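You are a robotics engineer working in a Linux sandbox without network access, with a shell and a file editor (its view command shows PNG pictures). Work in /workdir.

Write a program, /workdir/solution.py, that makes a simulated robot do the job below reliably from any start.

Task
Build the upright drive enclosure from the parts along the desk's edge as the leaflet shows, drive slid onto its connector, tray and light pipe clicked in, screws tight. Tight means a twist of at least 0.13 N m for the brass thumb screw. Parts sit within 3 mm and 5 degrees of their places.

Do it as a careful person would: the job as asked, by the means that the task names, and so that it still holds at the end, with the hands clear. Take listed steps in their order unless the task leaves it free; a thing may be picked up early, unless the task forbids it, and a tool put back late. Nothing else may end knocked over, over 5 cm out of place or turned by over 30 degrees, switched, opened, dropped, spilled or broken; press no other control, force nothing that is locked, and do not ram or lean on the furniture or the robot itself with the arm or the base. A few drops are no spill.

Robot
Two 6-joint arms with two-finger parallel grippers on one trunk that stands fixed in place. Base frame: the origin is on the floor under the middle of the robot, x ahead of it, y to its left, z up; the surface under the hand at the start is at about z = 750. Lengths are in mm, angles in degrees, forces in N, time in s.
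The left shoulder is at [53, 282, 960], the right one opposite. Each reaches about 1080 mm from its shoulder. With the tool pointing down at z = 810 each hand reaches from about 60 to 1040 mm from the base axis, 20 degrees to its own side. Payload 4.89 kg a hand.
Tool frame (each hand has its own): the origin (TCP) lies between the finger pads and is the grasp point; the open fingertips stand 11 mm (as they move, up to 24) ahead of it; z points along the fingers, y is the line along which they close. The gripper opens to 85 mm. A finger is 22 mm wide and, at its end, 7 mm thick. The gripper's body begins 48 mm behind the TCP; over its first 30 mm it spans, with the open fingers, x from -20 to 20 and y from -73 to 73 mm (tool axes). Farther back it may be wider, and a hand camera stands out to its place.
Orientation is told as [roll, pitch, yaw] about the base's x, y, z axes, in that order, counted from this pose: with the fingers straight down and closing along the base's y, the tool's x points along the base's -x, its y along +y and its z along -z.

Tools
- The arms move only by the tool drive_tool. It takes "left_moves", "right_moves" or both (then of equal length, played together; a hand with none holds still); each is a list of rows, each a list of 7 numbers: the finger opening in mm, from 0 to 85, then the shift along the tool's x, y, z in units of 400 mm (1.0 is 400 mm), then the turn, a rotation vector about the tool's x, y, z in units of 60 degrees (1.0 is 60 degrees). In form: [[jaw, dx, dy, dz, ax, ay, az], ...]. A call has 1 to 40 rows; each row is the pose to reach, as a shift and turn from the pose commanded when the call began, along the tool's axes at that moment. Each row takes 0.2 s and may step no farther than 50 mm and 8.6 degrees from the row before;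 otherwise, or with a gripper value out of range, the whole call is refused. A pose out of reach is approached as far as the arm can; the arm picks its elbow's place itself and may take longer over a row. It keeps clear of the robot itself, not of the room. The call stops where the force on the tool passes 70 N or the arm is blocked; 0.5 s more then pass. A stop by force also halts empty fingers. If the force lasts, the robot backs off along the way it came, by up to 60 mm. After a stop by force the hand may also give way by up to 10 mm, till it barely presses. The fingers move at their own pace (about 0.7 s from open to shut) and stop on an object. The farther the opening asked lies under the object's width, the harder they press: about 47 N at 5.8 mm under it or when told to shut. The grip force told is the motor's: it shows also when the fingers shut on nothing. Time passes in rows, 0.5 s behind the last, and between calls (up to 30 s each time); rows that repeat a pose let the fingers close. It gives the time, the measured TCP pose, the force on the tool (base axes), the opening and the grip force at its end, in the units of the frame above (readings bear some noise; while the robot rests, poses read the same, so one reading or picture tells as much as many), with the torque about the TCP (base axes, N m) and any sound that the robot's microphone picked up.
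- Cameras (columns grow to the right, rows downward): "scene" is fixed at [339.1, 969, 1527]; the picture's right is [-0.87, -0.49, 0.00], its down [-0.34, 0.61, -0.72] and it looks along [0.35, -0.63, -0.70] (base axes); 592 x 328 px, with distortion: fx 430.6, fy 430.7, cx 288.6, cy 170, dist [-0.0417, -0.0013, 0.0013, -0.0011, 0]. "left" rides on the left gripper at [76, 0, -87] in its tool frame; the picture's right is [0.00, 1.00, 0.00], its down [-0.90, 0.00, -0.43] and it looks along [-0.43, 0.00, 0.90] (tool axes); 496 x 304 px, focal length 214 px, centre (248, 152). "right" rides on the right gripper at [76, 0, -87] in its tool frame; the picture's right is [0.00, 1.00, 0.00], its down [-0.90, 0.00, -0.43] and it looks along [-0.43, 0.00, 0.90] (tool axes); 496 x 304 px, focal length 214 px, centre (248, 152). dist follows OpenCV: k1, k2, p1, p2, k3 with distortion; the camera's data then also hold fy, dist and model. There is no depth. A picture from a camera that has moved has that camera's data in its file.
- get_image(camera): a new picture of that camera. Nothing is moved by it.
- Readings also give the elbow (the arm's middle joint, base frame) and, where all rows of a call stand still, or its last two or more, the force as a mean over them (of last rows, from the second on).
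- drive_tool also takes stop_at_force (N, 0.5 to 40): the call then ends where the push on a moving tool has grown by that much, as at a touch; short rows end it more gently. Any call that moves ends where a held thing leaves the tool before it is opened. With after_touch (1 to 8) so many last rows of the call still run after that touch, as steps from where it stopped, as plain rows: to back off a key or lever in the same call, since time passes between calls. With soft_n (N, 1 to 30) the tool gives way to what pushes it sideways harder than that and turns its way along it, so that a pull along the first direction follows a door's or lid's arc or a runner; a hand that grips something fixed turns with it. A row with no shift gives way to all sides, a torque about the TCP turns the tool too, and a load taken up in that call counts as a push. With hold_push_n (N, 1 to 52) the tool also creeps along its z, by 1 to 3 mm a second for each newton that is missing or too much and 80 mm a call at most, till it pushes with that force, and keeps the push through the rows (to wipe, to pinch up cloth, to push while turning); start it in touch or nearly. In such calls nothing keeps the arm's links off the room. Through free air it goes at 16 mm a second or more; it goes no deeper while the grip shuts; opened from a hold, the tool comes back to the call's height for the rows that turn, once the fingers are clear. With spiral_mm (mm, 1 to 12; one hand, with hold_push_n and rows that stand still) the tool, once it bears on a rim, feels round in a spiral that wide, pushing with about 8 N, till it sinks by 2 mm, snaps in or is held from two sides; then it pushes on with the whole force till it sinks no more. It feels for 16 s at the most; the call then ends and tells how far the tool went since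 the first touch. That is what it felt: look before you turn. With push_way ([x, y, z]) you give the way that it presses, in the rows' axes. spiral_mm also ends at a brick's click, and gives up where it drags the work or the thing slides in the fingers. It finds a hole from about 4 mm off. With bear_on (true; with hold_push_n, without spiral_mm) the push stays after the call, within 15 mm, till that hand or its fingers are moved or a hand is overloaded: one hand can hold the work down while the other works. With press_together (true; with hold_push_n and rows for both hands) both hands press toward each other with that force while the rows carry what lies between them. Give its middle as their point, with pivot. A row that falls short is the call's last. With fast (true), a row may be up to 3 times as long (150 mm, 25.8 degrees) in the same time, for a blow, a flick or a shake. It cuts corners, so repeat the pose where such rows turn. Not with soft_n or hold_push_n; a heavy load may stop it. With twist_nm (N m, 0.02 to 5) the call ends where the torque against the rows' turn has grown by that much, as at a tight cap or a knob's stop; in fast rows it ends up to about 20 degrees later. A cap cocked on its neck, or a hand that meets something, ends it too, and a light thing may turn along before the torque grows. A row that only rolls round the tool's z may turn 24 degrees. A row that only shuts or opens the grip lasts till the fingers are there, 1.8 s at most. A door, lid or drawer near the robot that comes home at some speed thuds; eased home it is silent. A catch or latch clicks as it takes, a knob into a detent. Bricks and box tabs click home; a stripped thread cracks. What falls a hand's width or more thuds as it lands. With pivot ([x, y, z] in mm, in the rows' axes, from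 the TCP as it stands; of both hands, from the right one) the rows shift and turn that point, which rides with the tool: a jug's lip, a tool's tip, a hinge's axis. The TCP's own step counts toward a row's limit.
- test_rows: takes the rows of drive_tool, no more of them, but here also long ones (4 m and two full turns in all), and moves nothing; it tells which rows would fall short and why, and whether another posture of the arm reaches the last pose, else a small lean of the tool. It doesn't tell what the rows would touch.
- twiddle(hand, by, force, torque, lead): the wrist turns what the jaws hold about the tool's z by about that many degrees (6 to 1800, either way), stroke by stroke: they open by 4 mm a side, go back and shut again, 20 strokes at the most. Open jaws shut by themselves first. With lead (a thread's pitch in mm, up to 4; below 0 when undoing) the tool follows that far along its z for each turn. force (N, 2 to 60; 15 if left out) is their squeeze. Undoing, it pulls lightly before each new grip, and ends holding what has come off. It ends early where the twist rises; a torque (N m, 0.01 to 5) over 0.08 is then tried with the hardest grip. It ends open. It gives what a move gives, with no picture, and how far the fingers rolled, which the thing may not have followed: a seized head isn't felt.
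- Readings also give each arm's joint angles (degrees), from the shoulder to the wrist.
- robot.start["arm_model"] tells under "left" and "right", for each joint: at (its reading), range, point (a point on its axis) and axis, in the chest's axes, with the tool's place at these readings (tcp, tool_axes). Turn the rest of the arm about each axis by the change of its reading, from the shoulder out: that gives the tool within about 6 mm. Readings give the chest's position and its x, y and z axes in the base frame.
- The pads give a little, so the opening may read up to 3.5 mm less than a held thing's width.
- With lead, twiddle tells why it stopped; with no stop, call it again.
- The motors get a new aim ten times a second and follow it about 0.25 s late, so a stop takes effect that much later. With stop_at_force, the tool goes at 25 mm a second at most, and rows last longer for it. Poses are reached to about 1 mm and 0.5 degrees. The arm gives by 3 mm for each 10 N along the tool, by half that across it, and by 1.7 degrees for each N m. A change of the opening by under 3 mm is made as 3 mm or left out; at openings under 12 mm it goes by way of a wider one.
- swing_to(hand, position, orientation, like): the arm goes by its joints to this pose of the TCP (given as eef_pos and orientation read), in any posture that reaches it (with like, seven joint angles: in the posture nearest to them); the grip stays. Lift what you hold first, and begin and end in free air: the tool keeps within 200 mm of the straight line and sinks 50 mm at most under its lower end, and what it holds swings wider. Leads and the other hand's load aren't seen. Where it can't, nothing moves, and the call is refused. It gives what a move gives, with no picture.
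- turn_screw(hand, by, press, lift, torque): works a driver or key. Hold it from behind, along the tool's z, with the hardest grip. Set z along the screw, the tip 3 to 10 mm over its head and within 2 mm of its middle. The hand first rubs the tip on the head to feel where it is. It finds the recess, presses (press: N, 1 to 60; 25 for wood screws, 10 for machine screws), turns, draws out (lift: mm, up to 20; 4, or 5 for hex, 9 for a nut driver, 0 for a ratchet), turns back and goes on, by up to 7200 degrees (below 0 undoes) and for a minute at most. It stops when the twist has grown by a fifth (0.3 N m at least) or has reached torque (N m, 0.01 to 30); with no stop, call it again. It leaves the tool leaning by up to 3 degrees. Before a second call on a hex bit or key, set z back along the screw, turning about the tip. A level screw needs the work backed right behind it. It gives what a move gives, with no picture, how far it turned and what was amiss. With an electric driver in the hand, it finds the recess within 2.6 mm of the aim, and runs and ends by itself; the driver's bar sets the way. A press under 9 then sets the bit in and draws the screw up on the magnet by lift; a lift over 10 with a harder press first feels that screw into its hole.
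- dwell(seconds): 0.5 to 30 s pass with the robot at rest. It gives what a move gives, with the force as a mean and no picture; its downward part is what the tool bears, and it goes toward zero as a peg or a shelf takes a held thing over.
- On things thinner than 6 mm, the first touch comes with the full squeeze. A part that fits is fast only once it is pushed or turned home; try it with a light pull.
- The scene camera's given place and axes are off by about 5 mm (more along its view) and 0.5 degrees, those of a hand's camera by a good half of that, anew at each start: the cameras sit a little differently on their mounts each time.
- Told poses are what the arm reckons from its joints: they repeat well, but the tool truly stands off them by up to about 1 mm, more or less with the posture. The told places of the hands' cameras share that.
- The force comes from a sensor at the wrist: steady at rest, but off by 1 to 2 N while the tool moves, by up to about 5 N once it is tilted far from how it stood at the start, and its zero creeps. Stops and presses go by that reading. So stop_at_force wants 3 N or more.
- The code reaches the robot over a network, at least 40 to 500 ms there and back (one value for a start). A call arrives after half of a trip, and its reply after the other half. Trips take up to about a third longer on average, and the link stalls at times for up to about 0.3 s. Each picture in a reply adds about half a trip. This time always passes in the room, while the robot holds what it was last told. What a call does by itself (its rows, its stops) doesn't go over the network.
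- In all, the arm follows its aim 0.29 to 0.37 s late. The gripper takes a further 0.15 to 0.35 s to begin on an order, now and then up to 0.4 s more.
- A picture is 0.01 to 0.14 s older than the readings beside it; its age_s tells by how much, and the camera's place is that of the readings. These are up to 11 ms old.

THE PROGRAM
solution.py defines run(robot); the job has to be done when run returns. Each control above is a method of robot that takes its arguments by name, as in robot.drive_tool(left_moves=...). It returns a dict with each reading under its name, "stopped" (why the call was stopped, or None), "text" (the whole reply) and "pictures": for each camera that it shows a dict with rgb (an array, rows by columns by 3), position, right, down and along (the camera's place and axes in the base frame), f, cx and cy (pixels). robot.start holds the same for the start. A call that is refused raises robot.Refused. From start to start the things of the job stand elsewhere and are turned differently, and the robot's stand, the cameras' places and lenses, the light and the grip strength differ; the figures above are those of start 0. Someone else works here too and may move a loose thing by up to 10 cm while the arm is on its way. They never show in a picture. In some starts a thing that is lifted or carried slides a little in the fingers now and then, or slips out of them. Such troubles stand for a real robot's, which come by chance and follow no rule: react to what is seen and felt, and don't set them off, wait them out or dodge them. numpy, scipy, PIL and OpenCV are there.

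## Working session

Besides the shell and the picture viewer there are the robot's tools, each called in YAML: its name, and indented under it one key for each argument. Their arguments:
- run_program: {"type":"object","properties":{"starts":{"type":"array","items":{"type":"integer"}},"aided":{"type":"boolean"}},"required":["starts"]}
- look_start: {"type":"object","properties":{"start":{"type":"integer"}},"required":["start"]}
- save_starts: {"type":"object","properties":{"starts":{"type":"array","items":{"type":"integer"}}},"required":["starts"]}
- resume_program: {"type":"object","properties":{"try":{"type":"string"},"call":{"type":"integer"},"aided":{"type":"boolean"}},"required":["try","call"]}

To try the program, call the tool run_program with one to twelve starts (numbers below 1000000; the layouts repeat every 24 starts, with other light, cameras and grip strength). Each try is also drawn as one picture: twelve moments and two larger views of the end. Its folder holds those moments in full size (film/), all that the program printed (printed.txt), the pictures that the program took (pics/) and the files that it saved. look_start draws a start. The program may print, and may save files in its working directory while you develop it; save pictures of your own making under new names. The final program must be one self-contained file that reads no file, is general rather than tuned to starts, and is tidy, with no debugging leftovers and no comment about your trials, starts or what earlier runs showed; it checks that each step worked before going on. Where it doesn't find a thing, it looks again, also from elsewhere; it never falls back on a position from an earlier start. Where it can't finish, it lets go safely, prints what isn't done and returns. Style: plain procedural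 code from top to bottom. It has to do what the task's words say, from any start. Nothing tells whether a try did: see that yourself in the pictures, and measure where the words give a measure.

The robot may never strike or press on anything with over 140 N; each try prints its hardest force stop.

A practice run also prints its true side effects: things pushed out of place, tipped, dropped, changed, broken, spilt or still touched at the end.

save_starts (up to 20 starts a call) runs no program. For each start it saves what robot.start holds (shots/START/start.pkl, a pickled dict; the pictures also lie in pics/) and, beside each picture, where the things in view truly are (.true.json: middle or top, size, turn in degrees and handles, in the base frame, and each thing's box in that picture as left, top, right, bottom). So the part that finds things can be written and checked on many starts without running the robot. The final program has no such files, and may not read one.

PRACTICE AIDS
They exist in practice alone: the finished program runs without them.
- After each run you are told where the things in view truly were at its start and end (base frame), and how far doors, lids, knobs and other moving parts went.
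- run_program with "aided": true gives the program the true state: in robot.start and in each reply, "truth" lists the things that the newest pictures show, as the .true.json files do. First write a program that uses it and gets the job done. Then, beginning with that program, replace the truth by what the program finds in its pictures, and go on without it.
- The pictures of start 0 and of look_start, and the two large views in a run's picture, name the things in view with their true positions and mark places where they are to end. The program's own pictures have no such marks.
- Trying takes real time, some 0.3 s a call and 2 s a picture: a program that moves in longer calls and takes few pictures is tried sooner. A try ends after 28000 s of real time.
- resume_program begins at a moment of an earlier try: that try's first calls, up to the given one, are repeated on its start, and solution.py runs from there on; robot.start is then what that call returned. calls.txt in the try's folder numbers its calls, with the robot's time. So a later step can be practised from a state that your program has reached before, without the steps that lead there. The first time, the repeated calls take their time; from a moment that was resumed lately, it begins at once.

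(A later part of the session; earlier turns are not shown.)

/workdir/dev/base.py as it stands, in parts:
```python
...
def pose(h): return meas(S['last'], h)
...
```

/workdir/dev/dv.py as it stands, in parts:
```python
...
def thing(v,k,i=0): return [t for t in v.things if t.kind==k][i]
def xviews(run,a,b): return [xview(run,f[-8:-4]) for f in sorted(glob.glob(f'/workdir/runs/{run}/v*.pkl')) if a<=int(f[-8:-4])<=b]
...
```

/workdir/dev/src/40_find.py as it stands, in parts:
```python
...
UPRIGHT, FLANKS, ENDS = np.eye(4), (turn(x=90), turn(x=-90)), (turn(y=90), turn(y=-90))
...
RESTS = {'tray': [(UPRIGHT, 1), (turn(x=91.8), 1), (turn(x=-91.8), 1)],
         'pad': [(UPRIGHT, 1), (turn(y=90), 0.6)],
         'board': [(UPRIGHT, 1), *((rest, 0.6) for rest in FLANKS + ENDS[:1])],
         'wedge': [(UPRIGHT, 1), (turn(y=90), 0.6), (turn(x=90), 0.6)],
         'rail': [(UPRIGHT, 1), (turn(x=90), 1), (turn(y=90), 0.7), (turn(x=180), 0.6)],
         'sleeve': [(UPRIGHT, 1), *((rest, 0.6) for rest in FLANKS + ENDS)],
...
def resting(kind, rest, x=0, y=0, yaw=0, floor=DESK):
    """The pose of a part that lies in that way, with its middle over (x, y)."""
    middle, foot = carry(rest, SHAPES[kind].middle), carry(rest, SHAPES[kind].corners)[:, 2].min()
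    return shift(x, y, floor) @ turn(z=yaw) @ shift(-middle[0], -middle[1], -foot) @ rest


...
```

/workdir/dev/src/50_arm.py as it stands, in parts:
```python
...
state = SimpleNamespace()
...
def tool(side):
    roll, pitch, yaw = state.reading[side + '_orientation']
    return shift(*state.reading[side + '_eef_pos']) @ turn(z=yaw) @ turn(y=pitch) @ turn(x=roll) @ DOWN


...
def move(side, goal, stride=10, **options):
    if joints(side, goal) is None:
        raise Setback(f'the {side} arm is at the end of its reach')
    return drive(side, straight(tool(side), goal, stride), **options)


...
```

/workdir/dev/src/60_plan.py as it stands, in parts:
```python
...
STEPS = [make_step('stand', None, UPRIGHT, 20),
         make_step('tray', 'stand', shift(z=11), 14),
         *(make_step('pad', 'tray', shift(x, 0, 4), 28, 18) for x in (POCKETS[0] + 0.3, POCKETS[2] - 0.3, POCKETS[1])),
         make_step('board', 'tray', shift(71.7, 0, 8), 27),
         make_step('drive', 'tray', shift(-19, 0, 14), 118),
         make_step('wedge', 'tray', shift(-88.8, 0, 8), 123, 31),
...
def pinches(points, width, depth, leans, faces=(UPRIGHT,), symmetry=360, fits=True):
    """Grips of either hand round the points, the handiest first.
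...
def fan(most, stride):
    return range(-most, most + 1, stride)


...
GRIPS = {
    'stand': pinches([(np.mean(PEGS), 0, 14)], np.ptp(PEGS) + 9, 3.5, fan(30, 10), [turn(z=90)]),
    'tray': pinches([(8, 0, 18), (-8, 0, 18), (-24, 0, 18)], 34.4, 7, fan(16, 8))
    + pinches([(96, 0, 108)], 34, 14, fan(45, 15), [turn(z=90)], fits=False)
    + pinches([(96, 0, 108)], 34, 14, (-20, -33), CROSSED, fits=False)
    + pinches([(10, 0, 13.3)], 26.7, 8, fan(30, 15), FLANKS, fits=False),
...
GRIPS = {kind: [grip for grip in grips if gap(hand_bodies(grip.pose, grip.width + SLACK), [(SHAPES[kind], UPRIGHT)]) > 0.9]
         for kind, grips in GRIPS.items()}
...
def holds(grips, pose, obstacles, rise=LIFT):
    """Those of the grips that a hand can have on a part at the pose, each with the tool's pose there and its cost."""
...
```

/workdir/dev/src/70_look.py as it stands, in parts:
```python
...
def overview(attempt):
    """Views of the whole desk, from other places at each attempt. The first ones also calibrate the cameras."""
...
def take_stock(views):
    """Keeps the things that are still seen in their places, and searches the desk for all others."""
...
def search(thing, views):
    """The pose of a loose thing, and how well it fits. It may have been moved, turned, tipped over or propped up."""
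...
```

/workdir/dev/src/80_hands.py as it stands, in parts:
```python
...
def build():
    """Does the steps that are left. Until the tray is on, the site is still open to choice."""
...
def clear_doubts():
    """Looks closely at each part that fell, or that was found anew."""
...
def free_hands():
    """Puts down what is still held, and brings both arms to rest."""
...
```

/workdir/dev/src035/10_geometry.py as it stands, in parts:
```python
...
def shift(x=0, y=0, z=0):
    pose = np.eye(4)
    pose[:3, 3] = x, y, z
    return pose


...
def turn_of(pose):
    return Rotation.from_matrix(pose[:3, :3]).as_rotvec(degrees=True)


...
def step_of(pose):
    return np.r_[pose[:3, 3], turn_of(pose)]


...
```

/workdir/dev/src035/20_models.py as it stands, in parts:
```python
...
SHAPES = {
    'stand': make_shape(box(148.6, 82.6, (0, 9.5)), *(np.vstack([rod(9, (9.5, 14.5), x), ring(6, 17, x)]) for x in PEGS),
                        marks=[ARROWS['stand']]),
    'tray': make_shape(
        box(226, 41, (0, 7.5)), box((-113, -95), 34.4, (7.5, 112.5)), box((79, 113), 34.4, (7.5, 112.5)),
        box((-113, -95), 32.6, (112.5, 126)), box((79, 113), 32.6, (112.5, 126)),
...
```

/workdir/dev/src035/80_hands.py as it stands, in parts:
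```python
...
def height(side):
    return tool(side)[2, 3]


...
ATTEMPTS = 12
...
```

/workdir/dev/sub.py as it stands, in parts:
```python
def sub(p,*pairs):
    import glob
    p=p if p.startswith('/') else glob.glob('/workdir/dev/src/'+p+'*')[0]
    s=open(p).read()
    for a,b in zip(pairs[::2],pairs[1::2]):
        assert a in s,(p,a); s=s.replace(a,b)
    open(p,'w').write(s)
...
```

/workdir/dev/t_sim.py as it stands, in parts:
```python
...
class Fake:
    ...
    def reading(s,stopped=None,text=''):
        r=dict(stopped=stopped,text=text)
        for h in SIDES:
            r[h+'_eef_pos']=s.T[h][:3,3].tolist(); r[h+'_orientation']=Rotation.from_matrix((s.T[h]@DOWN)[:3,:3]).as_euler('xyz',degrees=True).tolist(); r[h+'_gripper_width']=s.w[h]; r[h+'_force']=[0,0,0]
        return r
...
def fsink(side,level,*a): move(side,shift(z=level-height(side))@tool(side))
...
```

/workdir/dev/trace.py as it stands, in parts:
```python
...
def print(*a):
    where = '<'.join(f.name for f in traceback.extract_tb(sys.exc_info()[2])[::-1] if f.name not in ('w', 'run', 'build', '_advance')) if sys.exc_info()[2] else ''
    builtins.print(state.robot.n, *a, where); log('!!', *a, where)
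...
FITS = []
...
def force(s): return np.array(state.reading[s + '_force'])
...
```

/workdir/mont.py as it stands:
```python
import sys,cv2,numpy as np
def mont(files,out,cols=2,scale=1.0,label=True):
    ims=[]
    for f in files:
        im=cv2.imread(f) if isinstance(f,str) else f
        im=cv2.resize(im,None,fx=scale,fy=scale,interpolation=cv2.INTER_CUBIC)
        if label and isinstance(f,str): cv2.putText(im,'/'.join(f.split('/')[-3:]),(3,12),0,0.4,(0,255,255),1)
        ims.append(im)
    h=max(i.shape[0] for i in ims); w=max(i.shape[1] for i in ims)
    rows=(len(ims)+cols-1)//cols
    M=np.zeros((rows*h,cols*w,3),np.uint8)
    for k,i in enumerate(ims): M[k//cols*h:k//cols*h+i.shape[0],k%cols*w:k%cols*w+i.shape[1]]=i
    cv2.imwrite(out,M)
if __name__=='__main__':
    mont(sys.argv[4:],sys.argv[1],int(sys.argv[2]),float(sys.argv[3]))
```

```bash
cd /workdir && cat dev/trace.py dev/t_plan.py dev/t_sim.py dev/t_find.py dev/x.py dev/build.sh dev/py dev/lg
```

```text
# ---- dev harness
import pickle, os, sys, glob, time, traceback, builtins
np.set_printoptions(precision=1, suppress=True, linewidth=200); cv2.setNumThreads(1)
LOG = open('log.txt', 'w')
def log(*a): builtins.print(state.robot.n, *a, file=LOG, flush=True)
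def print(*a):
    where = '<'.join(f.name for f in traceback.extract_tb(sys.exc_info()[2])[::-1] if f.name not in ('w', 'run', 'build', '_advance')) if sys.exc_info()[2] else ''
    builtins.print(state.robot.n, *a, where); log('!!', *a, where)
def ps(P): return '(%.1f %.1f %.1f yaw %.1f up %s)' % (*P[:3, 3], np.degrees(np.arctan2(P[1, 0], P[0, 0])), np.degrees(np.arcsin(P[2, :2].clip(-1, 1))))
TN = {'stand': 'enclosure stand', 'tray': 'upright tray', 'pad': 'damper pad', 'board': 'bridge board', 'drive': 'archive drive', 'wedge': 'locking wedge', 'rail': 'drive rail', 'sleeve': 'upright sleeve', 'screw': 'brass thumb screw', 'pipe': 'light pipe'}
def tru(thing):
    T = [t for t in state.robot.truth or [] if t['name'] == TN.get(thing.kind) and 'size' in t]
    if not T: return ''
    t = min(T, key=lambda t: norm(t['centre'] - middle_of(thing))); return 'TRUE-mid %s yaw %d tilt %s' % (t['centre'] - middle_of(thing), t['yaw'], t['tilt'])
class Spy:
    def __init__(s, robot, n=0): s.r = robot; s.n = n; s.start = robot.start; s.Refused = robot.Refused; s.truth = None
    def __getattr__(s, k):
        def f(**kw):
            r = getattr(s.r, k)(**kw); s.n += 1; s.t = r.get('t', 0)
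            if k == 'get_image': s.truth = r.get('truth'); return r
            h = kw.get('hand') or ('left' if 'left_moves' in kw else 'right')
            chain = [f.name for f in traceback.extract_stack()[-8:-1] if f.name not in ('w', 'drive', 'move', 'advance', 'build', 'run', '<module>')][-3:]
            extra = [l.split(';')[0].replace('the force on the tool changed by as much as was asked', 'force') for l in r['text'].split('\n') if not l.startswith(('left_', 'right_', 'chest', 't:')) and 'joints allow' not in l]
            log('  .', '>'.join(chain), h[0], len(kw.get(h + '_moves', [])), *(f'{a[:4]}={b}' for a, b in kw.items() if a in ('hold_push_n', 'spiral_mm')), r[h + '_eef_pos'], r[h + '_orientation'], 'F', r[h + '_force'], 'w', r[h + '_gripper_width'], *extra)
            return r
        return f
def wrap(name, after):
    f = globals()[name]
    def w(*a, **k):
        before = a[0].pose if a and hasattr(a[0], 'pose') else None
        r = f(*a, **k); after(r, before, *a); return r
    globals()[name] = w
def _saved(v, _, side):
    v.name = f'{state.robot.n:04d}'
    pickle.dump(dict({k: x for k, x in vars(v).items() if k != 'hand'}, w=opening(side), side=side, truth=state.robot.truth, things=[dict(vars(t), step=bool(t.step)) for t in state.things]), open(f'v{v.name}.pkl', 'wb'))
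wrap('look', _saved)
FITS = []
def _fit(r, _, bodies, views, frame, *a): FITS.append('%s %.2f' % (step_of(inv(frame) @ r[0] @ frame), r[1]))
wrap('fit', _fit)
_track = track
def track(thing, views):
    FITS.clear(); b = thing.pose
    try: _track(thing, views)
    finally: log(' track', thing.kind, max(f[-4:] for f in FITS), 'moved', step_of(inv(b) @ thing.pose), ps(thing.pose), tru(thing))
wrap('confirm', lambda r, b, t, *a: log(' confirm', t.kind, r, *FITS[-2 - r:]))
wrap('look_past', lambda r, b, t: log(' inhand', t.kind, *FITS[-2:], 'APPLIED' * (b is not t.pose), tru(t)))
_misfit = misfit
def misfit(t):
    r = None
    try: r = _misfit(t); return r
    finally: log(' misfit', t.kind, r, [f[-3:] for f in FITS[-14:]][6 * (t.kind == 'pad'):][:2], max(FITS[-14:], key=lambda f: f[-4:]), tru(t))
def force(s): return np.array(state.reading[s + '_force'])
REH = []
_rehearse = rehearse
def rehearse():
    REH.append(1); r = _rehearse(); REH.clear(); log('REHEARSE', ps(state.site), r); return r
wrap('next_move', lambda r, b, step: REH or log('MOVE', step.kind, ':', r[0].kind, ps(r[0].pose), r[1].side, 'z', r[1].pose[:3, 2], 'at', r[1].pose[:3, 3], '' if r[1].spot is None else '-> ' + ps(r[1].spot)))
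wrap('choose_site', lambda r, b: log('SITE', ps(state.site)))
wrap('take_stock', lambda r, b, v: log('STOCK', state.front, *(f'{t.kind} {t.pose[:3, 3].round()}' for t in state.things if not t.step)))
_advance = advance
def advance(step):
    if step.kind == STOP_AT: raise SystemExit
    d = {k: v for k, v in vars(state).items() if k not in ('robot', 'things')}
    d['things'] = [dict(vars(t), step=t.step and [s is t.step for s in STEPS].index(True)) for t in state.things]; d['n'] = state.robot.n
    pickle.dump(d, open(f'mark_{state.robot.n}_{step.kind}.pkl', 'wb')); return _advance(step)
def begin(robot, name, n):
    d = pickle.load(open(glob.glob(f'/workdir/runs/{name}/mark_{n}_*.pkl')[0], 'rb')); state.shunned = []; vars(state).update(d); state.robot = Spy(robot, d['n']); state.robot.t = robot.start['t']
    state.things = [SimpleNamespace(**dict(t, step=None if t['step'] is None else STEPS[t['step']])) for t in d['things']]
    if 'left_eef_pos' in robot.start: state.reading = robot.start
_run = run; ATTEMPTS = 4
STOP_AT = os.path.exists('/workdir/dev/stop') and open('/workdir/dev/stop').read().strip()
def run(robot):
    t0 = time.process_time()
    try:
        if robot.start['t'] < 1: _run(Spy(robot))
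        else:
            begin(robot, *open('/workdir/dev/resume').read().split())
            for attempt in range(3):
                try:
                    if attempt: free_hands(); take_stock(overview(attempt))
                    build(); free_hands(); print('built'); break
                except (Setback, robot.Refused) as trouble: print(f'Setback: {trouble}.')
    except SystemExit: pass
    log('END cpu', round(time.process_time() - t0))
from lay import *
FR=pickle.load(open('dev/front.pkl','rb'))
def setup(s):
    state.things=things_of(s)
    for t in state.things:
        t.step=None; t.home=t.pose; t.missed=False
        if t.kind in('pipe','screw') and abs(t.pose[2,2])<.5:
            c=carry(t.pose,SHAPES[t.kind].middle); t.pose=resting(t.kind,turn(y=90),*c[:2],np.degrees(np.arctan2(t.pose[1,2],t.pose[0,2])))
        if t.kind=='rail' and t.pose[2,2]>.9: t.pose=resting('rail',UPRIGHT,*t.pose[:2,3],np.degrees(np.arctan2(t.pose[1,0],t.pose[0,0])),750 if t.pose[2,3]<758.5 else 756)
        if 'holder' in t.kind: t.pose=resting(t.kind,UPRIGHT,*t.pose[:2,3],np.degrees(np.arctan2(t.pose[1,0],t.pose[0,0])))
    state.front=FR[s]; state.homes={t.kind:t.pose[:2,3] for t in state.things}; state.spare=8; state.shunned=[]
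def failed(s):
    setup(s); T,state.site=pickle.load(open(f'/tmp/fail{s}.pkl','rb')); state.spare=6
    state.things=[SimpleNamespace(**dict(t,step=None if t['step'] is None else STEPS[t['step']])) for t in T]
def why(t,grips=None):
    for g in grips or GRIPS[t.kind]:
        for yaw in range(0,360,g.symmetry):
            at=t.pose@turn(z=yaw)@g.pose; P=at,at@shift(z=-APPROACH),shift(z=LIFT)@at
            if lowest(hand_bodies(at,g.width))<748 or any(joints(g.side,p,6) is None for p in P): continue
            print('  ',g.side,g.fits,at[:3,2],at[:3,0],'desk %.0f'%arm_gap(g.side,at,g.width+SLACK,[]),[(u.kind,int(r)) for u in state.things if u is not t and (r:=min(arm_gap(g.side,p,g.width+SLACK,[body(u)]) for p in P))<min(2,arm_gap(g.side,at,g.width+SLACK,[]))])
def ps(P): return '(%.0f,%.0f,%.0f%s)'%(P[0,3],P[1,3],np.degrees(np.arctan2(P[1,0],P[0,0])),'' if P[2,2]>.9 else ' lying')

if __name__=='__main__':
  OUT=[]; _nm=lib.next_move; _re=lib.rehearse
  def fnm(step):
    try: t,h=_nm(step)
    except Setback as e: OUT.append('!!'+str(e)[-14:]); raise
    if h.spot is not None: OUT.append(t.kind)
    return t,h
  def fre():
    t0=time.time(); OUT.clear(); c=_re(); print(' ',s,ps(state.site),'%.0f'%c,*OUT,'%.0fs'%(time.time()-t0),flush=True); return c
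  lib.next_move=fnm; lib.rehearse=fre
  for s in map(int,sys.argv[1:]): setup(s); choose_site()
"""kinematic dry run: perfect robot, perfect vision"""
from t_plan import *
import traceback
class Refused(Exception): pass
class Fake:
    Refused=Refused
    def __init__(s):
        s.T=dict(left=shift(702,252,987)@DOWN,right=shift(718,-355,1012)@DOWN); s.w=dict(left=85,right=85); s.calls=s.rows=s.pics=0; s.next_w=None
        s.start=s.reading(); s.start['pictures']={h:dict(f=214,cx=248,cy=152) for h in SIDES}
    def reading(s,stopped=None,text=''):
        r=dict(stopped=stopped,text=text)
        for h in SIDES:
            r[h+'_eef_pos']=s.T[h][:3,3].tolist(); r[h+'_orientation']=Rotation.from_matrix((s.T[h]@DOWN)[:3,:3]).as_euler('xyz',degrees=True).tolist(); r[h+'_gripper_width']=s.w[h]; r[h+'_force']=[0,0,0]
        return r
    def drive_tool(s,left_moves=None,right_moves=None,**o):
        h='left' if left_moves else 'right'; rows=left_moves or right_moves; s.calls+=1; s.rows+=len(rows); T0=P=s.T[h]; stop=None
        for r in rows:
            Q=T0@nudge(np.array(r[1:])*np.repeat((400,60),3)); d=step_of(inv(P)@Q)
            if norm(d[:3])>50 or norm(d[3:])>(24 if norm(d[3:5])<.01 and norm(d[:3])<.01 else 8.6): raise Refused(f'step {d}')
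            if joints(h,Q,-4) is None: print('   OUT OF REACH',h,Q[:3,3],joints(h,Q,-np.inf))
            elif abs(joints(h,Q,-4)-joints(h,P,-np.inf)).max()>25: print('   JUMP',h,joints(h,Q,-4),joints(h,P,-np.inf))
            P=Q
        s.T[h]=P; w=rows[-1][0]; s.w[h]=w if w else (s.w[h] if held(h) else s.next_w or 0)
        return s.reading('touch' if o.get('stop_at_force')==6 and len(rows)<40 else None,'heard: snap' if 'hold_push_n' in o else '')
    def twiddle(s,hand,**o): s.T[hand]=shift(z=-5)@s.T[hand]@turn(z=-100); s.w[hand]=29; return s.reading('rose to the torque')
def flook(side): state.lens=dict(f=214,centre=np.array([247.5,151.5])); state.robot.pics+=1; return SimpleNamespace(hand=[])
def fover(a):
    for side,st in STATIONS.items():
        for x,y,yaw,lean in st: travel(side,shift(x-15*(a%2),y+25*SIDES[side]*(a%3),1060)@turn(z=yaw)@turn(y=-lean)@DOWN,85); flook(side)
_grasp=lib.grasp
def fgrasp(hold,*a):
    state.robot.next_w=hold.width; r=_grasp(hold,*a); state.robot.next_w=None; return r
def fsink(side,level,*a): move(side,shift(z=level-height(side))@tool(side))
def fpins(t,pose,aside,depth): line_up(t,pose); move(t.hand,shift(z=-10)@tool(t.hand))
def ffeel(side,goal,stride=0):
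    if held(side): goal=shift(z=9)@goal
    elif opening(side)<4: goal=shift(z=0)@goal
    move(side,goal); return True
lib.look=flook; lib.overview=fover; lib.track=lambda *a:None; lib.confirm=lambda *a:True; lib.look_past=lambda t:flook(t.hand); lib.grasp=fgrasp; lib.sink=fsink; lib.sink_pins=fpins; lib.feel=ffeel
lib.refined=lambda k,P,*a:(P,0.5+0.5*any(np.allclose(P,t.pose) for t in state.things))
def fmisfit(t): inspect(t.grip.side,part(t.step.base),subject=t); return np.zeros(6)
lib.misfit=fmisfit
OUT=[]
_nm=lib.next_move
def fnm(step):
    t,h=_nm(step); OUT.append(f'{t.kind}:{h.side[0]}{h.cost:.0f}'+('' if h.spot is None else '->'+ps(h.spot))); return t,h
lib.next_move=fnm
_cs=lib.choose_site
def fcs(): _cs(); OUT.clear()
lib.choose_site=fcs
class Stop(Exception): pass
def fprint(m):
    print('  ',m)
    if 'Setback' in m: print('     ','>'.join(f.name for f in traceback.extract_tb(sys.exc_info()[2])[3:]),state.finished); pickle.dump(([dict(vars(t),step=t.step and [x is t.step for x in STEPS].index(True)) for t in state.things],state.site),open(f'/tmp/fail{s}.pkl','wb')); raise Stop
lib.print=fprint
for s in map(int,sys.argv[1:]):
    lib.take_stock=lambda v:setup(s); r=Fake(); t0=time.time()
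    try: run(r)
    except Stop: pass
    print(s,'calls',r.calls,'pics',r.pics,'%.0fs'%(time.time()-t0),ps(state.site),*[o for o in OUT if '->' in o or int(o.split(':')[1][1:])>14],flush=True); OUT.clear()
from dv import *
ORDER=['sleeve','leaflet','tray','board','rail','wedge','parts holder','stand','drive','drive holder','rail holder','screw','screw','pad','pad','pad','pipe']
def err(k,P,s):
    best=None
    if k=='leaflet':
        t=[t for t in TRUTH[s] if t['name']=='enclosure leaflet'][0]; T=[shift(*t['centre'][:2],750)@turn(z=t['yaw'])]
    else: T=[Q for n,Q in poses(s) if n==k]
    Q=min(T,key=lambda Q:norm((Q-P)[:3,3])); m=SHAPES[k].middle if k!='leaflet' else np.array([210,-96,0]); d=norm(carry(P,m)-carry(Q,m))
    n={'pad':4,'screw':360,'pipe':360,'wedge':2,'rail':2}.get(k,2 if 'holder' in k else 1)
    a=min(norm(turn_of(inv(Q)@P@turn(z=360*i/n))) for i in range(n)); return d,a
if __name__=='__main__':
  for s in map(int,sys.argv[1:]):
    V=survey_views(s); B=[]; out=[]; t0=time.time(); A=(desk_front(V),-680),(1010,480); out.append('%d,%d'%A[0])
    for k in ORDER:
        if k=='drive holder' and P is not None: P,sc=P@shift(z=-4),0
        else: P,sc=find(k,V,A if k!='leaflet' else (A[0],(1030,900)),B)
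        if P is None: out.append(f'{k} NONE'); continue
        B.append((SHAPES[k],P)); d,a=err(k,P,s); out.append(f'{k[:3]}{k[-1]} {sc:.2f}'+(f' !!{d:.0f}mm {a:.0f}deg' if d>3 or a>5 else ''))
    print(s,round(time.time()-t0),'|'.join(out),flush=True)

def rel():
    T = {t['name']: t for t in state.robot.get_image(camera='scene')['truth'] if 'size' in t}
    t = T['upright tray']; R = turn(z=t['yaw'])[:3, :3]
    return ' | '.join('%s %s y%d t%d z%s' % (n[-5:], (np.subtract(u['centre'], t['centre']) @ R if u is not t else u['centre']), u['yaw'], u['tilt'], u['foot_top_z']) for n in ('upright tray', 'archive drive') if (u := T.get(n)))
_press = press
def press(s, n, *a, **k):
    _press(s, n, *a, **k); R = part('tray').pose[:3, :3]
    try: print(n, force(s) @ R, (np.array(state.reading[s + '_torque']) @ R), force(other(s)) @ R, state.clicked, rel())
    except KeyError: print(n, force(s) @ R, (np.array(state.reading[s + '_torque']) @ R), state.clicked)
def run(robot):
    begin(robot, '032_start4', 334); state.clicked = False; state.spare = 3
    d = part('drive'); d.step = STEPS[6]; d.pose = seat_of(d.step); d.grip = SimpleNamespace(side='left')
    let_go('right'); let_go('left'); finish(d); print(rel())
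#!/bin/bash
# build.sh [extra files] -> dev/lib.py (sources only) and solution.py (sources + extras)
cd /workdir; cat dev/src/*.py > dev/lib.py; cat dev/src/*.py "$@" > solution.py
#!/bin/bash
cd /workdir; PYTHONDONTWRITEBYTECODE=1 PYTHONPATH=$PYTHONPATH:/workdir/dev exec python3 "$@"
#!/bin/bash
# lg RUN_startS from to [regex] : log lines
awk -v a=$2 -v b=$3 '$1>=a && $1<=b' /workdir/runs/$1/log.txt | grep -E "${4:-.}" | sed 's/, / /g; s/  */ /g; s/stopped in row/stop/; s/ (\(left\|right\) hand)//' | cut -c1-${W:-190}
```

```bash
cd /workdir && cat dev/dv.py dev/lay.py dev/sub.py dev/stats.py
```

```text
import os; os.environ['OPENBLAS_NUM_THREADS']='1'
import sys,pickle,glob,time; sys.path[:0]=['/workdir/dev','/workdir']
with open(f'/tmp/lib{os.getpid()}.py','w') as _f: _f.write(''.join(open(f).read() for f in sorted(glob.glob('/workdir/dev/src/*.py'))))
import shutil; shutil.move(_f.name,f'/workdir/dev/l{os.getpid()}'); os.replace(f'/workdir/dev/l{os.getpid()}','/workdir/dev/lib.py')
import lib
from lib import *
from mont import mont
np.set_printoptions(precision=2,suppress=True,linewidth=220)
cv2.setNumThreads(1)
def rundir(s): return f'/workdir/runs/{"011" if s<12 else "012"}_start{s}'
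TRUTH=pickle.load(open('/workdir/dev/truth.pkl','rb'))
def load_view(f,mount=None,reading=True):
    d=pickle.load(open(f,'rb')); (h,c),=d['pictures'].items(); r=d.get('last',{h+'_gripper_width':85}); reading=reading and 'last' in d
    T=shift(*c['position']); T[:3,:3]=Rotation.from_matrix(np.array([c['right'],c['down'],c['along']]).T).as_matrix()
    tool=T@inv(lib.CAMERA); w=r[h+'_gripper_width']
    if reading: tool[:3,3]=r[h+'_eef_pos']
    return SimpleNamespace(**vars(make_view(c['rgb'],tool,mount[h] if mount else lib.CAMERA,w,c['f'],np.array([c['cx'],c['cy']])-0.5)),told=T,w=w,side=h,name=f.split('/')[-1][:-4],last=r,truth=d.get('truth'))
def overlay(view,bodies,K=4,screens=(),pad=12,gain=1.3,size=None,centre=None):
    P=project(view,visible_edges(bodies,view,screens)[0])[0]
    if not len(P): return None
    lo=np.maximum(P.min(0)-pad,0).astype(int); hi=np.minimum(P.max(0)+pad,(496,304)).astype(int)
    if centre is not None:
        c=project(view,np.array(centre,float))[0]; lo=np.maximum(c-pad,0).astype(int); hi=np.minimum(c+pad,(496,304)).astype(int)
        if (hi-lo).min()<5: return None
    if size: K=min(size[0]/(hi-lo)[0],size[1]/(hi-lo)[1])
    im=cv2.resize(np.clip(view.rgb[lo[1]:hi[1],lo[0]:hi[0],::-1]*float(gain),0,255).astype(np.uint8),None,fx=K,fy=K,interpolation=cv2.INTER_CUBIC)
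    for p in P: cv2.circle(im,tuple(np.round(((p-lo+0.5)*K-0.5)*8).astype(int)),8,(255,0,255),-1,cv2.LINE_AA,3)
    im=im[::-1,::-1].copy(); cv2.putText(im,getattr(view,'name',''),(3,12),0,0.45,(0,255,255),1)
    return im
def ortho(view,P,u,v,K=8):
    U,V=np.meshgrid(np.arange(u[0],u[1],1/K),np.arange(v[1],v[0],-1/K))
    px,_=project(view,carry(P,np.dstack([U,V,0*U])))
    return colours_at(view.rgb.astype(np.float32),px)
def gridded(im,u,v,K=8,gain=1.5,grid=10):
    im=np.clip(im[:,:,::-1]*float(gain),0,255).astype(np.uint8).copy()
    for a in range(int(np.ceil(u[0]/grid))*grid,int(u[1]),grid):
        cv2.putText(im,str(a),(int((a-u[0])*K)-8,10),0,0.35,(0,255,255),1)
        for b in range(int(np.ceil(v[0]/grid))*grid,int(v[1]),grid):
            cv2.drawMarker(im,(int((a-u[0])*K),int((v[1]-b)*K)),(0,255,255),0,4)
            cv2.putText(im,str(b),(0,int((v[1]-b)*K)+4),0,0.35,(0,255,255),1)
    return im
def mounts(s):
    f=f'/workdir/v/mount{s}.pkl'
    if not os.path.exists(f):
        pickle.dump({h:calibrate([load_view(g) for g in sorted(glob.glob(rundir(s)+f'/{h}?.pkl'))]) for h in SIDES},open(f,'wb'))
    return pickle.load(open(f,'rb'))
def survey_views(s):
    m=mounts(s); return [load_view(g,m) for h in SIDES for g in sorted(glob.glob(rundir(s)+f'/{h}?.pkl'))]
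def run_views(run,pat='*'):
    d=glob.glob(f'/workdir/runs/{run}*')[0]; m=mounts(int(d.split('start')[1]))
    return [load_view(g,m) for p in pat.split() for g in sorted(glob.glob(f'{d}/{p}.pkl'))]
NAMES={'enclosure stand':'stand','upright tray':'tray','damper pad':'pad','bridge board':'board','archive drive':'drive','locking wedge':'wedge','drive rail':'rail','upright sleeve':'sleeve','brass thumb screw':'screw','light pipe':'pipe','rail holder':'rail holder','enclosure parts holder':'parts holder','archive drive holder':'drive holder'}
def guesses(t):
    k=NAMES[t['name']]; sh=SHAPES[k]; C=shift(*t['centre'][:2],np.mean([t['centre'][2],np.mean(t['foot_top_z'])])); y=t['yaw']; B=shift(*-sh.middle)
    if k in('board','drive'): return [C@turn(z=y-90)@B]
    if t['tilt']<30: return [C@turn(z=y)@B]
    if k in('tray','rail'): return [C@turn(z=y)@turn(x=sg*t['tilt'])@B for sg in(1,-1)]
    return [C@turn(z=a)@turn(y=t['tilt'])@B for a in range(0,360,20)]
def fit_truth(t,V,screens=()):
    k=NAMES[t['name']]; sh=SHAPES[k]; R=[]
    for g in guesses(t):
        mo,m=fit([(sh,g)],V,shift(*carry(g,sh.middle)),(1,1,1,2,2,6 if k=='pipe' else 1),screens); R.append((m,0,mo@g,g))
    return max(R,key=lambda r:r[0])
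def poses(s): return pickle.load(open('/workdir/dev/poses.pkl','rb'))[s]
def pose_of(s,k,i=0): return [P for n,P in poses(s) if n==k][i]
def refit(k,P,V,sp=(1,1,1,.3,.3,1),screens=()):
    mo,m=fit([(SHAPES[k],P)],V,shift(*carry(P,SHAPES[k].middle)),sp,screens); return mo@P,m
def profile(V,P,a,b,u,v,ru,rv,K=20):
    """cross-section: mean edge strength of the line a-b (part frame) shifted by u,v over views"""
    U,W=np.meshgrid(np.arange(*ru,1/K),np.arange(rv[1],rv[0],-1/K)); acc=0
    for view in V:
        im=0
        for t in np.linspace(0,1,25):
            pts=np.array(a)+(np.subtract(b,a))*t+U[...,None]*u+W[...,None]*v
            im=im+colours_at(16*np.sqrt(view.rgb.astype(np.float32)+10),project(view,carry(P,pts))[0])/25
        im=cv2.GaussianBlur(im,(0,0),2)
        g=np.sqrt((np.gradient(im,axis=0)**2+np.gradient(im,axis=1)**2).sum(2))*K
        acc=acc+g/(g+25)
    return np.repeat((acc/acc.max()*255)[...,None],3,2)
def crop(view,c,r,size=400,gain=1.5):
    c=np.array(c,float); px,d=project(view,c); k=r*view.f/d
    U,W=np.meshgrid(np.linspace(k,-k,size),np.linspace(k,-k,size))
    im=np.clip(colours_at(view.rgb.astype(np.float32),np.dstack([U,W])+px)[:,:,::-1]/255,0,1)**(1/gain)*255
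    im=im.astype(np.uint8).copy(); cv2.putText(im,getattr(view,'name',''),(3,12),0,0.45,(0,255,255),1); return im
def xview(run,n):
    f=sorted(glob.glob(f'/workdir/runs/{run}/v{n}*.pkl'))[0]; v=SimpleNamespace(**pickle.load(open(f,'rb'))); v.hand=hand_bodies(v.tool,v.w)[:1]
    v.things=[SimpleNamespace(**t) for t in v.things]; return v
def thing(v,k,i=0): return [t for t in v.things if t.kind==k][i]
def xviews(run,a,b): return [xview(run,f[-8:-4]) for f in sorted(glob.glob(f'/workdir/runs/{run}/v*.pkl')) if a<=int(f[-8:-4])<=b]
def sheet(ims,cols=3,size=330):
    ims=[cv2.resize(i,(size,size)) if i is not None else np.zeros((size,size,3),np.uint8) for i in ims]; ims+=[ims[0]*0]*(-len(ims)%cols)
    cv2.imwrite('/workdir/v/a.png',np.vstack([np.hstack(ims[i:i+cols]) for i in range(0,len(ims),cols)]))
from dv import *
def things_of(s):
    T=[SimpleNamespace(kind=k,pose=P.copy(),hand=None,seat=None) for k,P in poses(s)]
    t=[t for t in TRUTH[s] if t['name']=='enclosure leaflet'][0]
    T.append(SimpleNamespace(kind='leaflet',pose=shift(*t['centre'][:2],750)@turn(z=t['yaw']),hand=None,seat=None)); return T
def draw(things,title='',front=None,K=0.42,extra=()):
    im=np.full((int(520*K),int(1500*K),3),40,np.uint8)
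    px=lambda p:np.c_[(780-p[:,1])*K,(1060-p[:,0])*K].round().astype(np.int32)
    for x in range(600,1050,100): cv2.line(im,*map(tuple,px(np.array([[x,780],[x,-720]]))),(70,70,70),1)
    for y in range(-600,700,200): cv2.line(im,*map(tuple,px(np.array([[540,y],[1060,y]]))),(70,70,70) if y else (120,120,120),1)
    if front: cv2.line(im,*map(tuple,px(np.array([[front,780],[front,-720]]))),(0,0,255),1)
    for sh,P,k in sorted([(SHAPES[t.kind],t.pose,t.kind) for t in things],key=lambda b:carry(b[1],b[0].corners)[:,2].max()):
        for so in sh.solids:
            h=cv2.convexHull(px(carry(P,so))); cv2.fillConvexPoly(im,h,[int(c) for c in sh.colour[::-1]*(0.6 if 'holder' in k or k=='leaflet' else 1)]); cv2.polylines(im,[h],True,(0,0,0))
        if k in ARROWS: cv2.fillConvexPoly(im,px(carry(P,ARROWS[k])),(0,0,255))
    for sh,P in extra:
        for so in sh.solids: cv2.polylines(im,[cv2.convexHull(px(carry(P,so)))],True,(255,0,255))
    cv2.putText(im,title,(3,14),0,0.5,(0,255,255),1); return im
def sheet(ims,out,cols=3):
    ims=ims+[ims[0]*0]*(-len(ims)%cols); cv2.imwrite(out,np.vstack([np.hstack([np.pad(i,((2,2),(2,2),(0,0))) for i in ims[r:r+cols]]) for r in range(0,len(ims),cols)]))
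if __name__=='__main__':
    fr={s:desk_area(survey_views(s))[0][0] for s in range(24)}; pickle.dump(fr,open('dev/front.pkl','wb'))
    sheet([draw(things_of(s),str(s),fr[s]) for s in range(24)],'v/lay.png')
def sub(p,*pairs):
    import glob
    p=p if p.startswith('/') else glob.glob('/workdir/dev/src/'+p+'*')[0]
    s=open(p).read()
    for a,b in zip(pairs[::2],pairs[1::2]):
        assert a in s,(p,a); s=s.replace(a,b)
    open(p,'w').write(s)
def between(f,a,b,new):
    import glob
    p=glob.glob(f'/workdir/dev/src/{f}*')[0]; s=open(p).read(); i=s.index(a); j=s.index(b,i) if b else len(s)
    open(p,'w').write(s[:i]+new+s[j:])
import re,glob,sys,collections,numpy as np
D=collections.defaultdict(list)
for r in sys.argv[1:]:
  for f in glob.glob(f'/workdir/runs/{r}_*/log.txt'):
    for l in open(f):
        if m:=re.match(r'\d+\s+track (\w+(?: holder)?) ([\d.]+) .*up \[\s*(\S+)\s+(\S+)\s*\]\)(?: TRUE-mid \[(.*)\])?',l):
            e=np.array(m[5].split(),float) if m[5] else np.zeros(3)
            D['track '+m[1]+(' lying' if abs(float(m[3]))+abs(float(m[4]))>45 else '')].append((float(m[2]),np.hypot(*e[:2]),e[2]))
        if m:=re.match(r'\d+\s+inhand (\w+).*?\] ([\d.]+) .*?\] ([\d.]+)',l): D['inhand '+m[1]].append((float(m[2]),float(m[3])-float(m[2]),0))
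        if m:=re.match(r'\d+\s+misfit (\w+) \[(.*?)\].*\] ([\d.]+) ',l): e=np.array(m[2].split(),float); D['misfit '+m[1]].append((float(m[3]),np.hypot(*e[:2]),e[2]))
for k,v in sorted(D.items()):
    v=np.array(v); print(k,len(v),*(np.percentile(v[:,i],[0,10,50,100] if i==0 else [50,90,100] if i==1 else [0,10,50,90,100]).round(2 if i==0 or 'inh' in k else 1).tolist() for i in range(3-('inh' in k))))
```

```bash
cd /workdir && cat > /tmp/e.py <<'EOF'
from sub import sub
sub('/workdir/dev/trace.py',"def force(s): return np.array(state.reading[s + '_force'])\n","",
"_run = run; ATTEMPTS = 4","_run = run; ATTEMPTS = 4",
"state.shunned = []; vars(state).update(d)","state.shunned = []; state.setbacks = []; state.mirages = {k: [] for k in SHAPES}; vars(state).update(d)",
"SimpleNamespace(**dict(t, step=None if t['step'] is None else STEPS[t['step']])) for t in d['things']]","SimpleNamespace(**dict(dict(doubted=False, side=t['grip'].side if 'grip' in t else 'left'), **dict(t, step=None if t['step'] is None else STEPS[t['step']]))) for t in d['things']]",
"""            for attempt in range(3):
                try:
                    if attempt: free_hands(); take_stock(overview(attempt))
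                    build(); free_hands(); print('built'); break
                except (Setback, robot.Refused) as trouble: print(f'Setback: {trouble}.')
""","""            for attempt in range(5):
                try:
                    if attempt: free_hands(); take_stock(overview(attempt)); clear_doubts()
                    build(); free_hands(); print('built'); break
                except (Setback, robot.Refused) as trouble: print(f'Setback: {trouble}.'); state.setbacks.append(state.finished)
""",
"*FITS[-2:], 'APPLIED'","*FITS[-2:], 'moved', step_of(inv(b) @ t.pose), 'APPLIED'")
sub('/workdir/dev/t_plan.py',"t.missed=False","t.missed=t.doubted=False; t.side='left'","state.shunned=[]\n","state.shunned=[]; state.mirages={k:[] for k in SHAPES}\n")
sub('/workdir/dev/t_sim.py',"def fsink(side,level,*a): move(side,shift(z=level-height(side))@tool(side))","def fsink(t,level,*a): move(t.hand,shift(z=level-t.pose[2,3])@tool(t.hand))")
EOF
dev/py /tmp/e.py
(dev/py dev/t_find.py 0 1 2 3 4 5 6 7 8 9 10 11 > /tmp/f1.txt 2>&1 &) ; timeout 560 dev/py dev/t_find.py 12 13 14 15 16 17 18 19 20 21 22 23 > /tmp/f2.txt 2>&1; sleep 5; cat /tmp/f1.txt /tmp/f2.txt | awk -F'|' '{printf "%s:",$1; for(i=2;i<=NF;i++) if($i ~ /!!|NONE/) printf " %s;",$i; print ""}'
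```

```text
/workdir/dev/lib.py:468: RuntimeWarning: invalid value encountered in divide:
  template = inside / inside.sum() - 1.25 * around / around.sum():
Traceback (most recent call last)::
  File "/workdir/dev/t_find.py", line 16, in <module>:
    else: P,sc=find(k,V,A if k!='leaflet' else (A[0],(1030,900)),B):
  File "/workdir/dev/lib.py", line 525, in find:
    for score, pose in outlines('drive holder' if kind == 'drive' else kind, rest, views, area, screens, floor)::
  File "/workdir/dev/lib.py", line 471, in outlines:
    period = next(90 * turns for turns in (1, 2, 4) if abs(np.rot90(inside, turns) - inside).sum() < 0.02 * inside.sum()):
StopIteration:
/workdir/dev/lib.py:468: RuntimeWarning: invalid value encountered in divide:
  template = inside / inside.sum() - 1.25 * around / around.sum():
Traceback (most recent call last)::
  File "/workdir/dev/t_find.py", line 16, in <module>:
    else: P,sc=find(k,V,A if k!='leaflet' else (A[0],(1030,900)),B):
  File "/workdir/dev/lib.py", line 525, in find:
    for score, pose in outlines('drive holder' if kind == 'drive' else kind, rest, views, area, screens, floor)::
  File "/workdir/dev/lib.py", line 471, in outlines:
    period = next(90 * turns for turns in (1, 2, 4) if abs(np.rot90(inside, turns) - inside).sum() < 0.02 * inside.sum()):
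StopIteration:
```

```bash
cd /workdir && dev/py -c "
from sub import sub
sub('40','grid.reshape(-1, 3))) < 0)','grid.reshape(-1, 3))) < cell / 8)')"
(dev/py dev/t_find.py 0 1 2 3 4 5 6 7 8 9 10 11 > /tmp/f1.txt 2>&1 &) ; sleep 2; timeout 560 dev/py dev/t_find.py 12 13 14 15 16 17 18 19 20 21 22 23 > /tmp/f2.txt 2>&1; sleep 5; cat /tmp/f1.txt /tmp/f2.txt | awk -F'|' '{printf "%s:",$1; for(i=2;i<=NF;i++) if($i ~ /!!|NONE/) printf " %s;",$i; print ""}'
```

```text
0 25 669,-680: scrw 0.08 !!4mm 152deg;
1 25 669,-680: rail 0.28 !!3mm 1deg;
2 26 669,-680: leat 0.19 !!3mm 0deg;
3 26 672,-680: rail 0.50 !!4mm 179deg;
4 27 576,-680:
5 26 618,-680:
6 26 669,-680: leat 0.21 !!4mm 0deg;
7 27 624,-680:
8 25 669,-680:
9 28 573,-680:
10 27 624,-680:
11 25 669,-680:
12 24 624,-680:
13 26 624,-680:
14 27 624,-680: leat 0.20 !!4mm 0deg;
15 26 672,-680: leat 0.20 !!4mm 0deg;
16 26 669,-680: rail 0.51 !!4mm 179deg;
17 27 669,-680: leat 0.20 !!3mm 0deg; boad 0.22 !!3mm 4deg;
18 27 618,-680: leat 0.18 !!4mm 1deg;
19 27 567,-680: leat 0.17 !!3mm 0deg;
20 25 624,-680:
21 25 669,-680:
22 25 624,-680:
23 25 669,-680: leat 0.19 !!5mm 0deg;
```

```bash
cd /workdir && (timeout 3000 dev/py dev/t_sim.py 6 0 1 2 3 4 5 7 8 9 10 11 12 13 14 15 16 17 18 19 20 21 22 23 > /tmp/sim.txt 2>&1 &) ; sleep 3; cat > /tmp/a.py <<'EOF'
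from t_plan import *
state.spare=6; state.shunned=[]
for k in GRIPS:
    out=[]
    for rest,odds in RESTS.get(k,[(UPRIGHT,1)]):
        n=f=0
        for g in GRIPS[k]:
            if g.side=='right': continue
            ok=any(any(holds([g],resting(k,rest,700,200,yaw),[])) for yaw in range(0,360,90))
            n+=ok; f+=ok and g.fits
        out.append(f'{turn_of(rest).round().astype(int).tolist()}:{n}/{f}')
    print(k,len(GRIPS[k])//2,*out)
EOF
dev/py /tmp/a.py
cat > /tmp/b.py <<'EOF'
from dv import *
def prep(v):
    state.things=v.things; state.mirages={k:[] for k in SHAPES}
    for t in state.things: t.doubted=False
def ps(P): return '(%.1f %.1f %.1f) x %s z %s'%(*P[:3,3],P[:3,0],P[:3,2])
V=xviews('035_start0',612,617); print([v.name for v in V]); prep(V[-1])
for i in (0,1):
    t=thing(V[-1],'screw',i)
    if t.step: continue
    t0=time.time(); P,m=search(t,V[-2:]); print(ps(t.pose),'->',ps(P),m,time.time()-t0)
print([(t['centre'],t['yaw'],t['tilt']) for t in V[-1].truth if 'screw' in t['name'] and 'size' in t])
V=xviews('035_start2',80,90); print([v.name for v in V]); prep(V[1]); t=thing(V[1],'rail')
t0=time.time(); P,m=search(t,V[:2]); print(ps(t.pose),'->',ps(P),m,time.time()-t0)
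print([(t['centre'],t['yaw'],t['tilt']) for t in V[1].truth if 'rail' in t['name'] and 'size' in t])
EOF
dev/py /tmp/b.py
```

```text
stand 14 [0, 0, 0]:14/14
tray 48 [0, 0, 0]:26/6 [92, 0, 0]:15/0 [-92, 0, 0]:15/0
pad 24 [0, 0, 0]:22/10 [0, 90, 0]:0/0
board 34 [0, 0, 0]:22/18 [90, 0, 0]:3/0 [-90, 0, 0]:3/0 [0, 90, 0]:4/4
drive 42 [0, 0, 0]:42/42
wedge 22 [0, 0, 0]:18/16 [0, 90, 0]:3/3 [90, 0, 0]:3/0
rail 44 [0, 0, 0]:28/24 [90, 0, 0]:6/0 [0, 90, 0]:22/16 [180, 0, 0]:3/0
sleeve 74 [0, 0, 0]:70/52 [90, 0, 0]:2/0 [-90, 0, 0]:2/0 [0, 90, 0]:25/17 [0, -90, 0]:25/17
screw 14 [0, 0, 0]:9/2 [0, 90, 0]:6/0 [0, 180, 0]:1/0
pipe 14 [0, 90, 0]:11/4 [0, 180, 0]:1/0
rail holder 30 [0, 0, 0]:30/30
parts holder 20 [0, 0, 0]:20/20
drive holder 20 [0, 0, 0]:20/20
['0614', '0616']
(856.0 -272.0 761.0) x [ 0.87 -0.5   0.  ] z [0. 0. 1.] -> (856.4 -271.6 761.1) x [-0.87  0.5  -0.  ] z [-0. -0.  1.] 0.633604754074111 0.9143095016479492
(709.1 -170.1 758.4) x [ 0. -0. -1.] z [ 0.99 -0.13  0.  ] -> (721.3 -170.9 759.3) x [-0.  0. -1.] z [-0.99  0.12  0.  ] 0.4360891345219411 4.544761896133423
[([856.0, -272.0, 762.0], 7.0, 0), ([720.0, -171.0, 760.0], 81.0, 90), ([1074.0, -299.0, 757.0], -153.0, 15)]
['0081', '0083', '0085', '0087', '0089']
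(0.0 0.0 -750.0) x [1. 0. 0.] z [0. 0. 1.] -> (-0.0 -0.0 -740.0) x [ 1. -0.  0.] z [ 0.  0. -1.] 0.006852673015558443 3.8350577354431152
[([758.0, 67.0, 757.0], 90.0, 180), ([802.0, 90.0, 755.0], -90.0, 0)]
```

```bash
cd /workdir && dev/py -c "
from sub import sub
sub('60','''    + pinches([(0, 0, 6)], 24, 4.5, fan(45, 15), symmetry=90, fits=False),''','''    + pinches([(0, 0, 6)], 24, 4.5, fan(45, 15), symmetry=90, fits=False)
    + pinches([(6, 0, 6)], 24, 4.5, [-45], symmetry=90, fits=False),''')"; dev/py /tmp/a.py | grep ^pad; ls runs/035_start2/v*.pkl | sed 's/.*v//; s/.pkl//' | tr '\n' ' ' | cut -c1-500; echo; dev/lg 035_start2 60 140 'track|!!|MOVE'; dev/lg 035_start1 255 275; cat /tmp/sim.txt
```

```text
pad 26 [0, 0, 0]:23/10 [0, 90, 0]:1/0
0003 0005 0007 0009 0011 0013 0015 0019 0021 0023 0025 0027 0029 0031 0033 0036 0038 0040 0052 0054 0056 0058 0060 0062 0064 0069 0071 0073 0075 0077 0079 0081 0083 0085 0087 0089 0100 0109 0112 0114 0125 0133 0135 0141 0144 0147 0154 0162 0164 0166 0168 0170 0186 0188 0190 0192 0194 0196 0198 0203 0205 0207 0209 0211 0213 0215 0217 0222 0224 0229 0231 0234 0236 0238 0247 0267 0269 0271 0282 0291 0293 0295 0297 0299 0310 0332 0335 0351 0353 0366 0368 0370 0372 0374 0389 0391 0393 0395 0397 0399 

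83 MOVE stand : rail (758.5 67.1 749.4 yaw 89.8 up [ 0. -0.]) right z [ 0. 0. -1.] at [52. 0. 27.5] -> (792.0 -408.0 754.0 yaw 150.0 up [0. 0.])
87 track rail 0.80 moved [ 0. -0.1 0.3 -0. -0. -0. ] (758.5 67.1 749.8 yaw 89.8 up [ 0. -0.]) TRUE-mid [-0.5 -0.1 4.2] yaw 90 tilt 180
105 MOVE stand : stand (921.9 58.7 749.4 yaw -91.8 up [-0.3 0.9]) left z [ 0. 0.2 -1. ] at [-10.5 -2.1 31.2] 
112 track stand 0.72 moved [-0.3 -0.1 -0.1 -0.9 -0.3 -0.1] (921.9 59.0 749.3 yaw -91.9 up [-0. 0.]) TRUE-mid [0.1 0. 0.2] yaw -92 tilt 0
135 track stand 0.65 moved [-0.6 -0. -0.4 0.1 -0. 0. ] (724.0 100.6 749.6 yaw -90.0 up [0. 0.1]) TRUE-mid [ 0. 0.4 -0.1] yaw -90 tilt 0
135 MOVE tray : tray (962.9 -267.3 771.1 yaw -111.2 up [ 0. 87.8]) right z [-0. -0.9 -0.3] at [ 96. 11.7 112.3] -> (824.0 -508.0 750.0 yaw 180.0 up [0. 0.])
255 . <genexpr>>put_down>travel l 39 [736.0 322.8 886.4] [-0.4 -0.2 0.3] F [0.2 0.5 -3.0] w 40.3
256 inhand sleeve [-0.4 0.1 0.2 -0.1 1. -0.1] 0.48 [-0.6 0.1 1.1 -0.1 2.9 -0. ] 0.68 APPLIED TRUE-mid [0.1 0.1 0.4] yaw 0 tilt 3
257 . put_down>line_up>settle l 2 [736.0 324.4 879.6] [-0.1 -3.2 -0.3] F [-1.8 -0.4 1.9] w 40.3
258 . put_down>line_up>settle l 1 [735.3 324.5 879.6] [-0.1 -3.1 -0.3] F [0.0 0.9 6.1] w 40.3
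259 . put_down>line_up>settle l 1 [735.3 324.5 879.6] [-0.1 -3.3 -0.3] F [-0.7 -0.3 8.7] w 40.3
260 . put_down>line_up>settle l 1 [735.3 324.4 879.5] [0.0 -3.4 -0.2] F [-2.0 2.3 12.7] w 40.3
261 . put_down>line_up>settle l 1 [735.3 324.4 879.4] [0.0 -3.4 -0.2] F [-1.6 1.9 15.7] w 40.3
262 . put_down>line_up>settle l 1 [735.3 324.4 879.3] [0.0 -3.6 -0.2] F [0.8 2.5 18.1] w 40.3
263 . put_down>line_up>settle l 1 [735.3 324.4 879.3] [0.0 -3.7 -0.2] F [0.8 3.5 21.7] w 40.3
264 . put_down>line_up>settle l 1 [735.2 324.4 879.2] [0.0 -3.9 -0.2] F [5.4 3.2 25.4] w 40.3
265 . put_down>line_up>settle l 1 [735.1 324.4 879.2] [0.0 -4.0 -0.2] F [8.6 3.9 29.1] w 40.3
266 . <genexpr>>put_down>feel l 13 [734.4 324.2 879.3] [0.1 -4.3 -0.2] F [0.7 0.0 1.2] w 40.3 stop 3: force
267 . <genexpr>>put_down>travel l 6 [736.1 324.4 887.7] [0.1 -2.8 0.3] F [-0.1 -0.2 -3.3] w 40.3
268 inhand sleeve [ 1.3 -0. -0.2 0.1 0.9 0. ] 0.18 [2.2 0. 9. 0. 2.3 0. ] 0.35 APPLIED TRUE-mid [-0.2 -1. -6.2] yaw 0 tilt 2
269 . put_down>line_up>settle l 1 [736.4 324.3 886.7] [-0.2 -5.4 -0.3] F [-0.1 0.0 -3.3] w 40.3
270 . put_down>line_up>settle l 1 [736.4 324.2 886.7] [-0.2 -5.4 -0.2] F [0.2 0.2 -3.0] w 40.3
271 . put_down>line_up>settle l 1 [735.7 324.9 887.9] [-0.2 -5.5 -0.2] F [0.0 0.0 -3.4] w 40.3
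272 . <genexpr>>put_down>feel l 14 [735.5 324.8 879.8] [-0.2 -5.4 -0.2] F [0.3 0.7 -2.3] w 40.3 stop 8: force
272 !! Setback: the sleeve does not come down on the desk. put_down<advance<advance<<genexpr>
272 !! Setback: there is no room to put the sleeve down. free_hands
272 !! Setback: there is no room to put the sleeve down. free_hands
272 !! Setback: there is no room to put the sleeve down. free_hands
273 . _run_module_as_main>_run_code>give_up l 33 [735.6 324.8 879.8] [-0.2 -5.4 -0.2] F [-0.1 0.1 -2.0] w 40.3 stop 3: force
274 . give_up>let_go>set_jaws l 4 [735.5 324.8 879.8] [-0.2 -5.4 -0.2] F [-0.6 0.1 0.4] w 52.9
275 . _run_code>give_up>let_go l 6 [731.3 324.6 924.4] [-0.2 -5.4 -0.2] F [0.0 0.1 -0.5] w 52.9
   The enclosure is built.
6 calls 390 pics 129 80s (730,-38,-80) screw:r25->(840,-440,0) pipe:l29->(720,286,90 lying) tray:r44->(824,-512,180) sleeve:r40->(824,-524,150)
```

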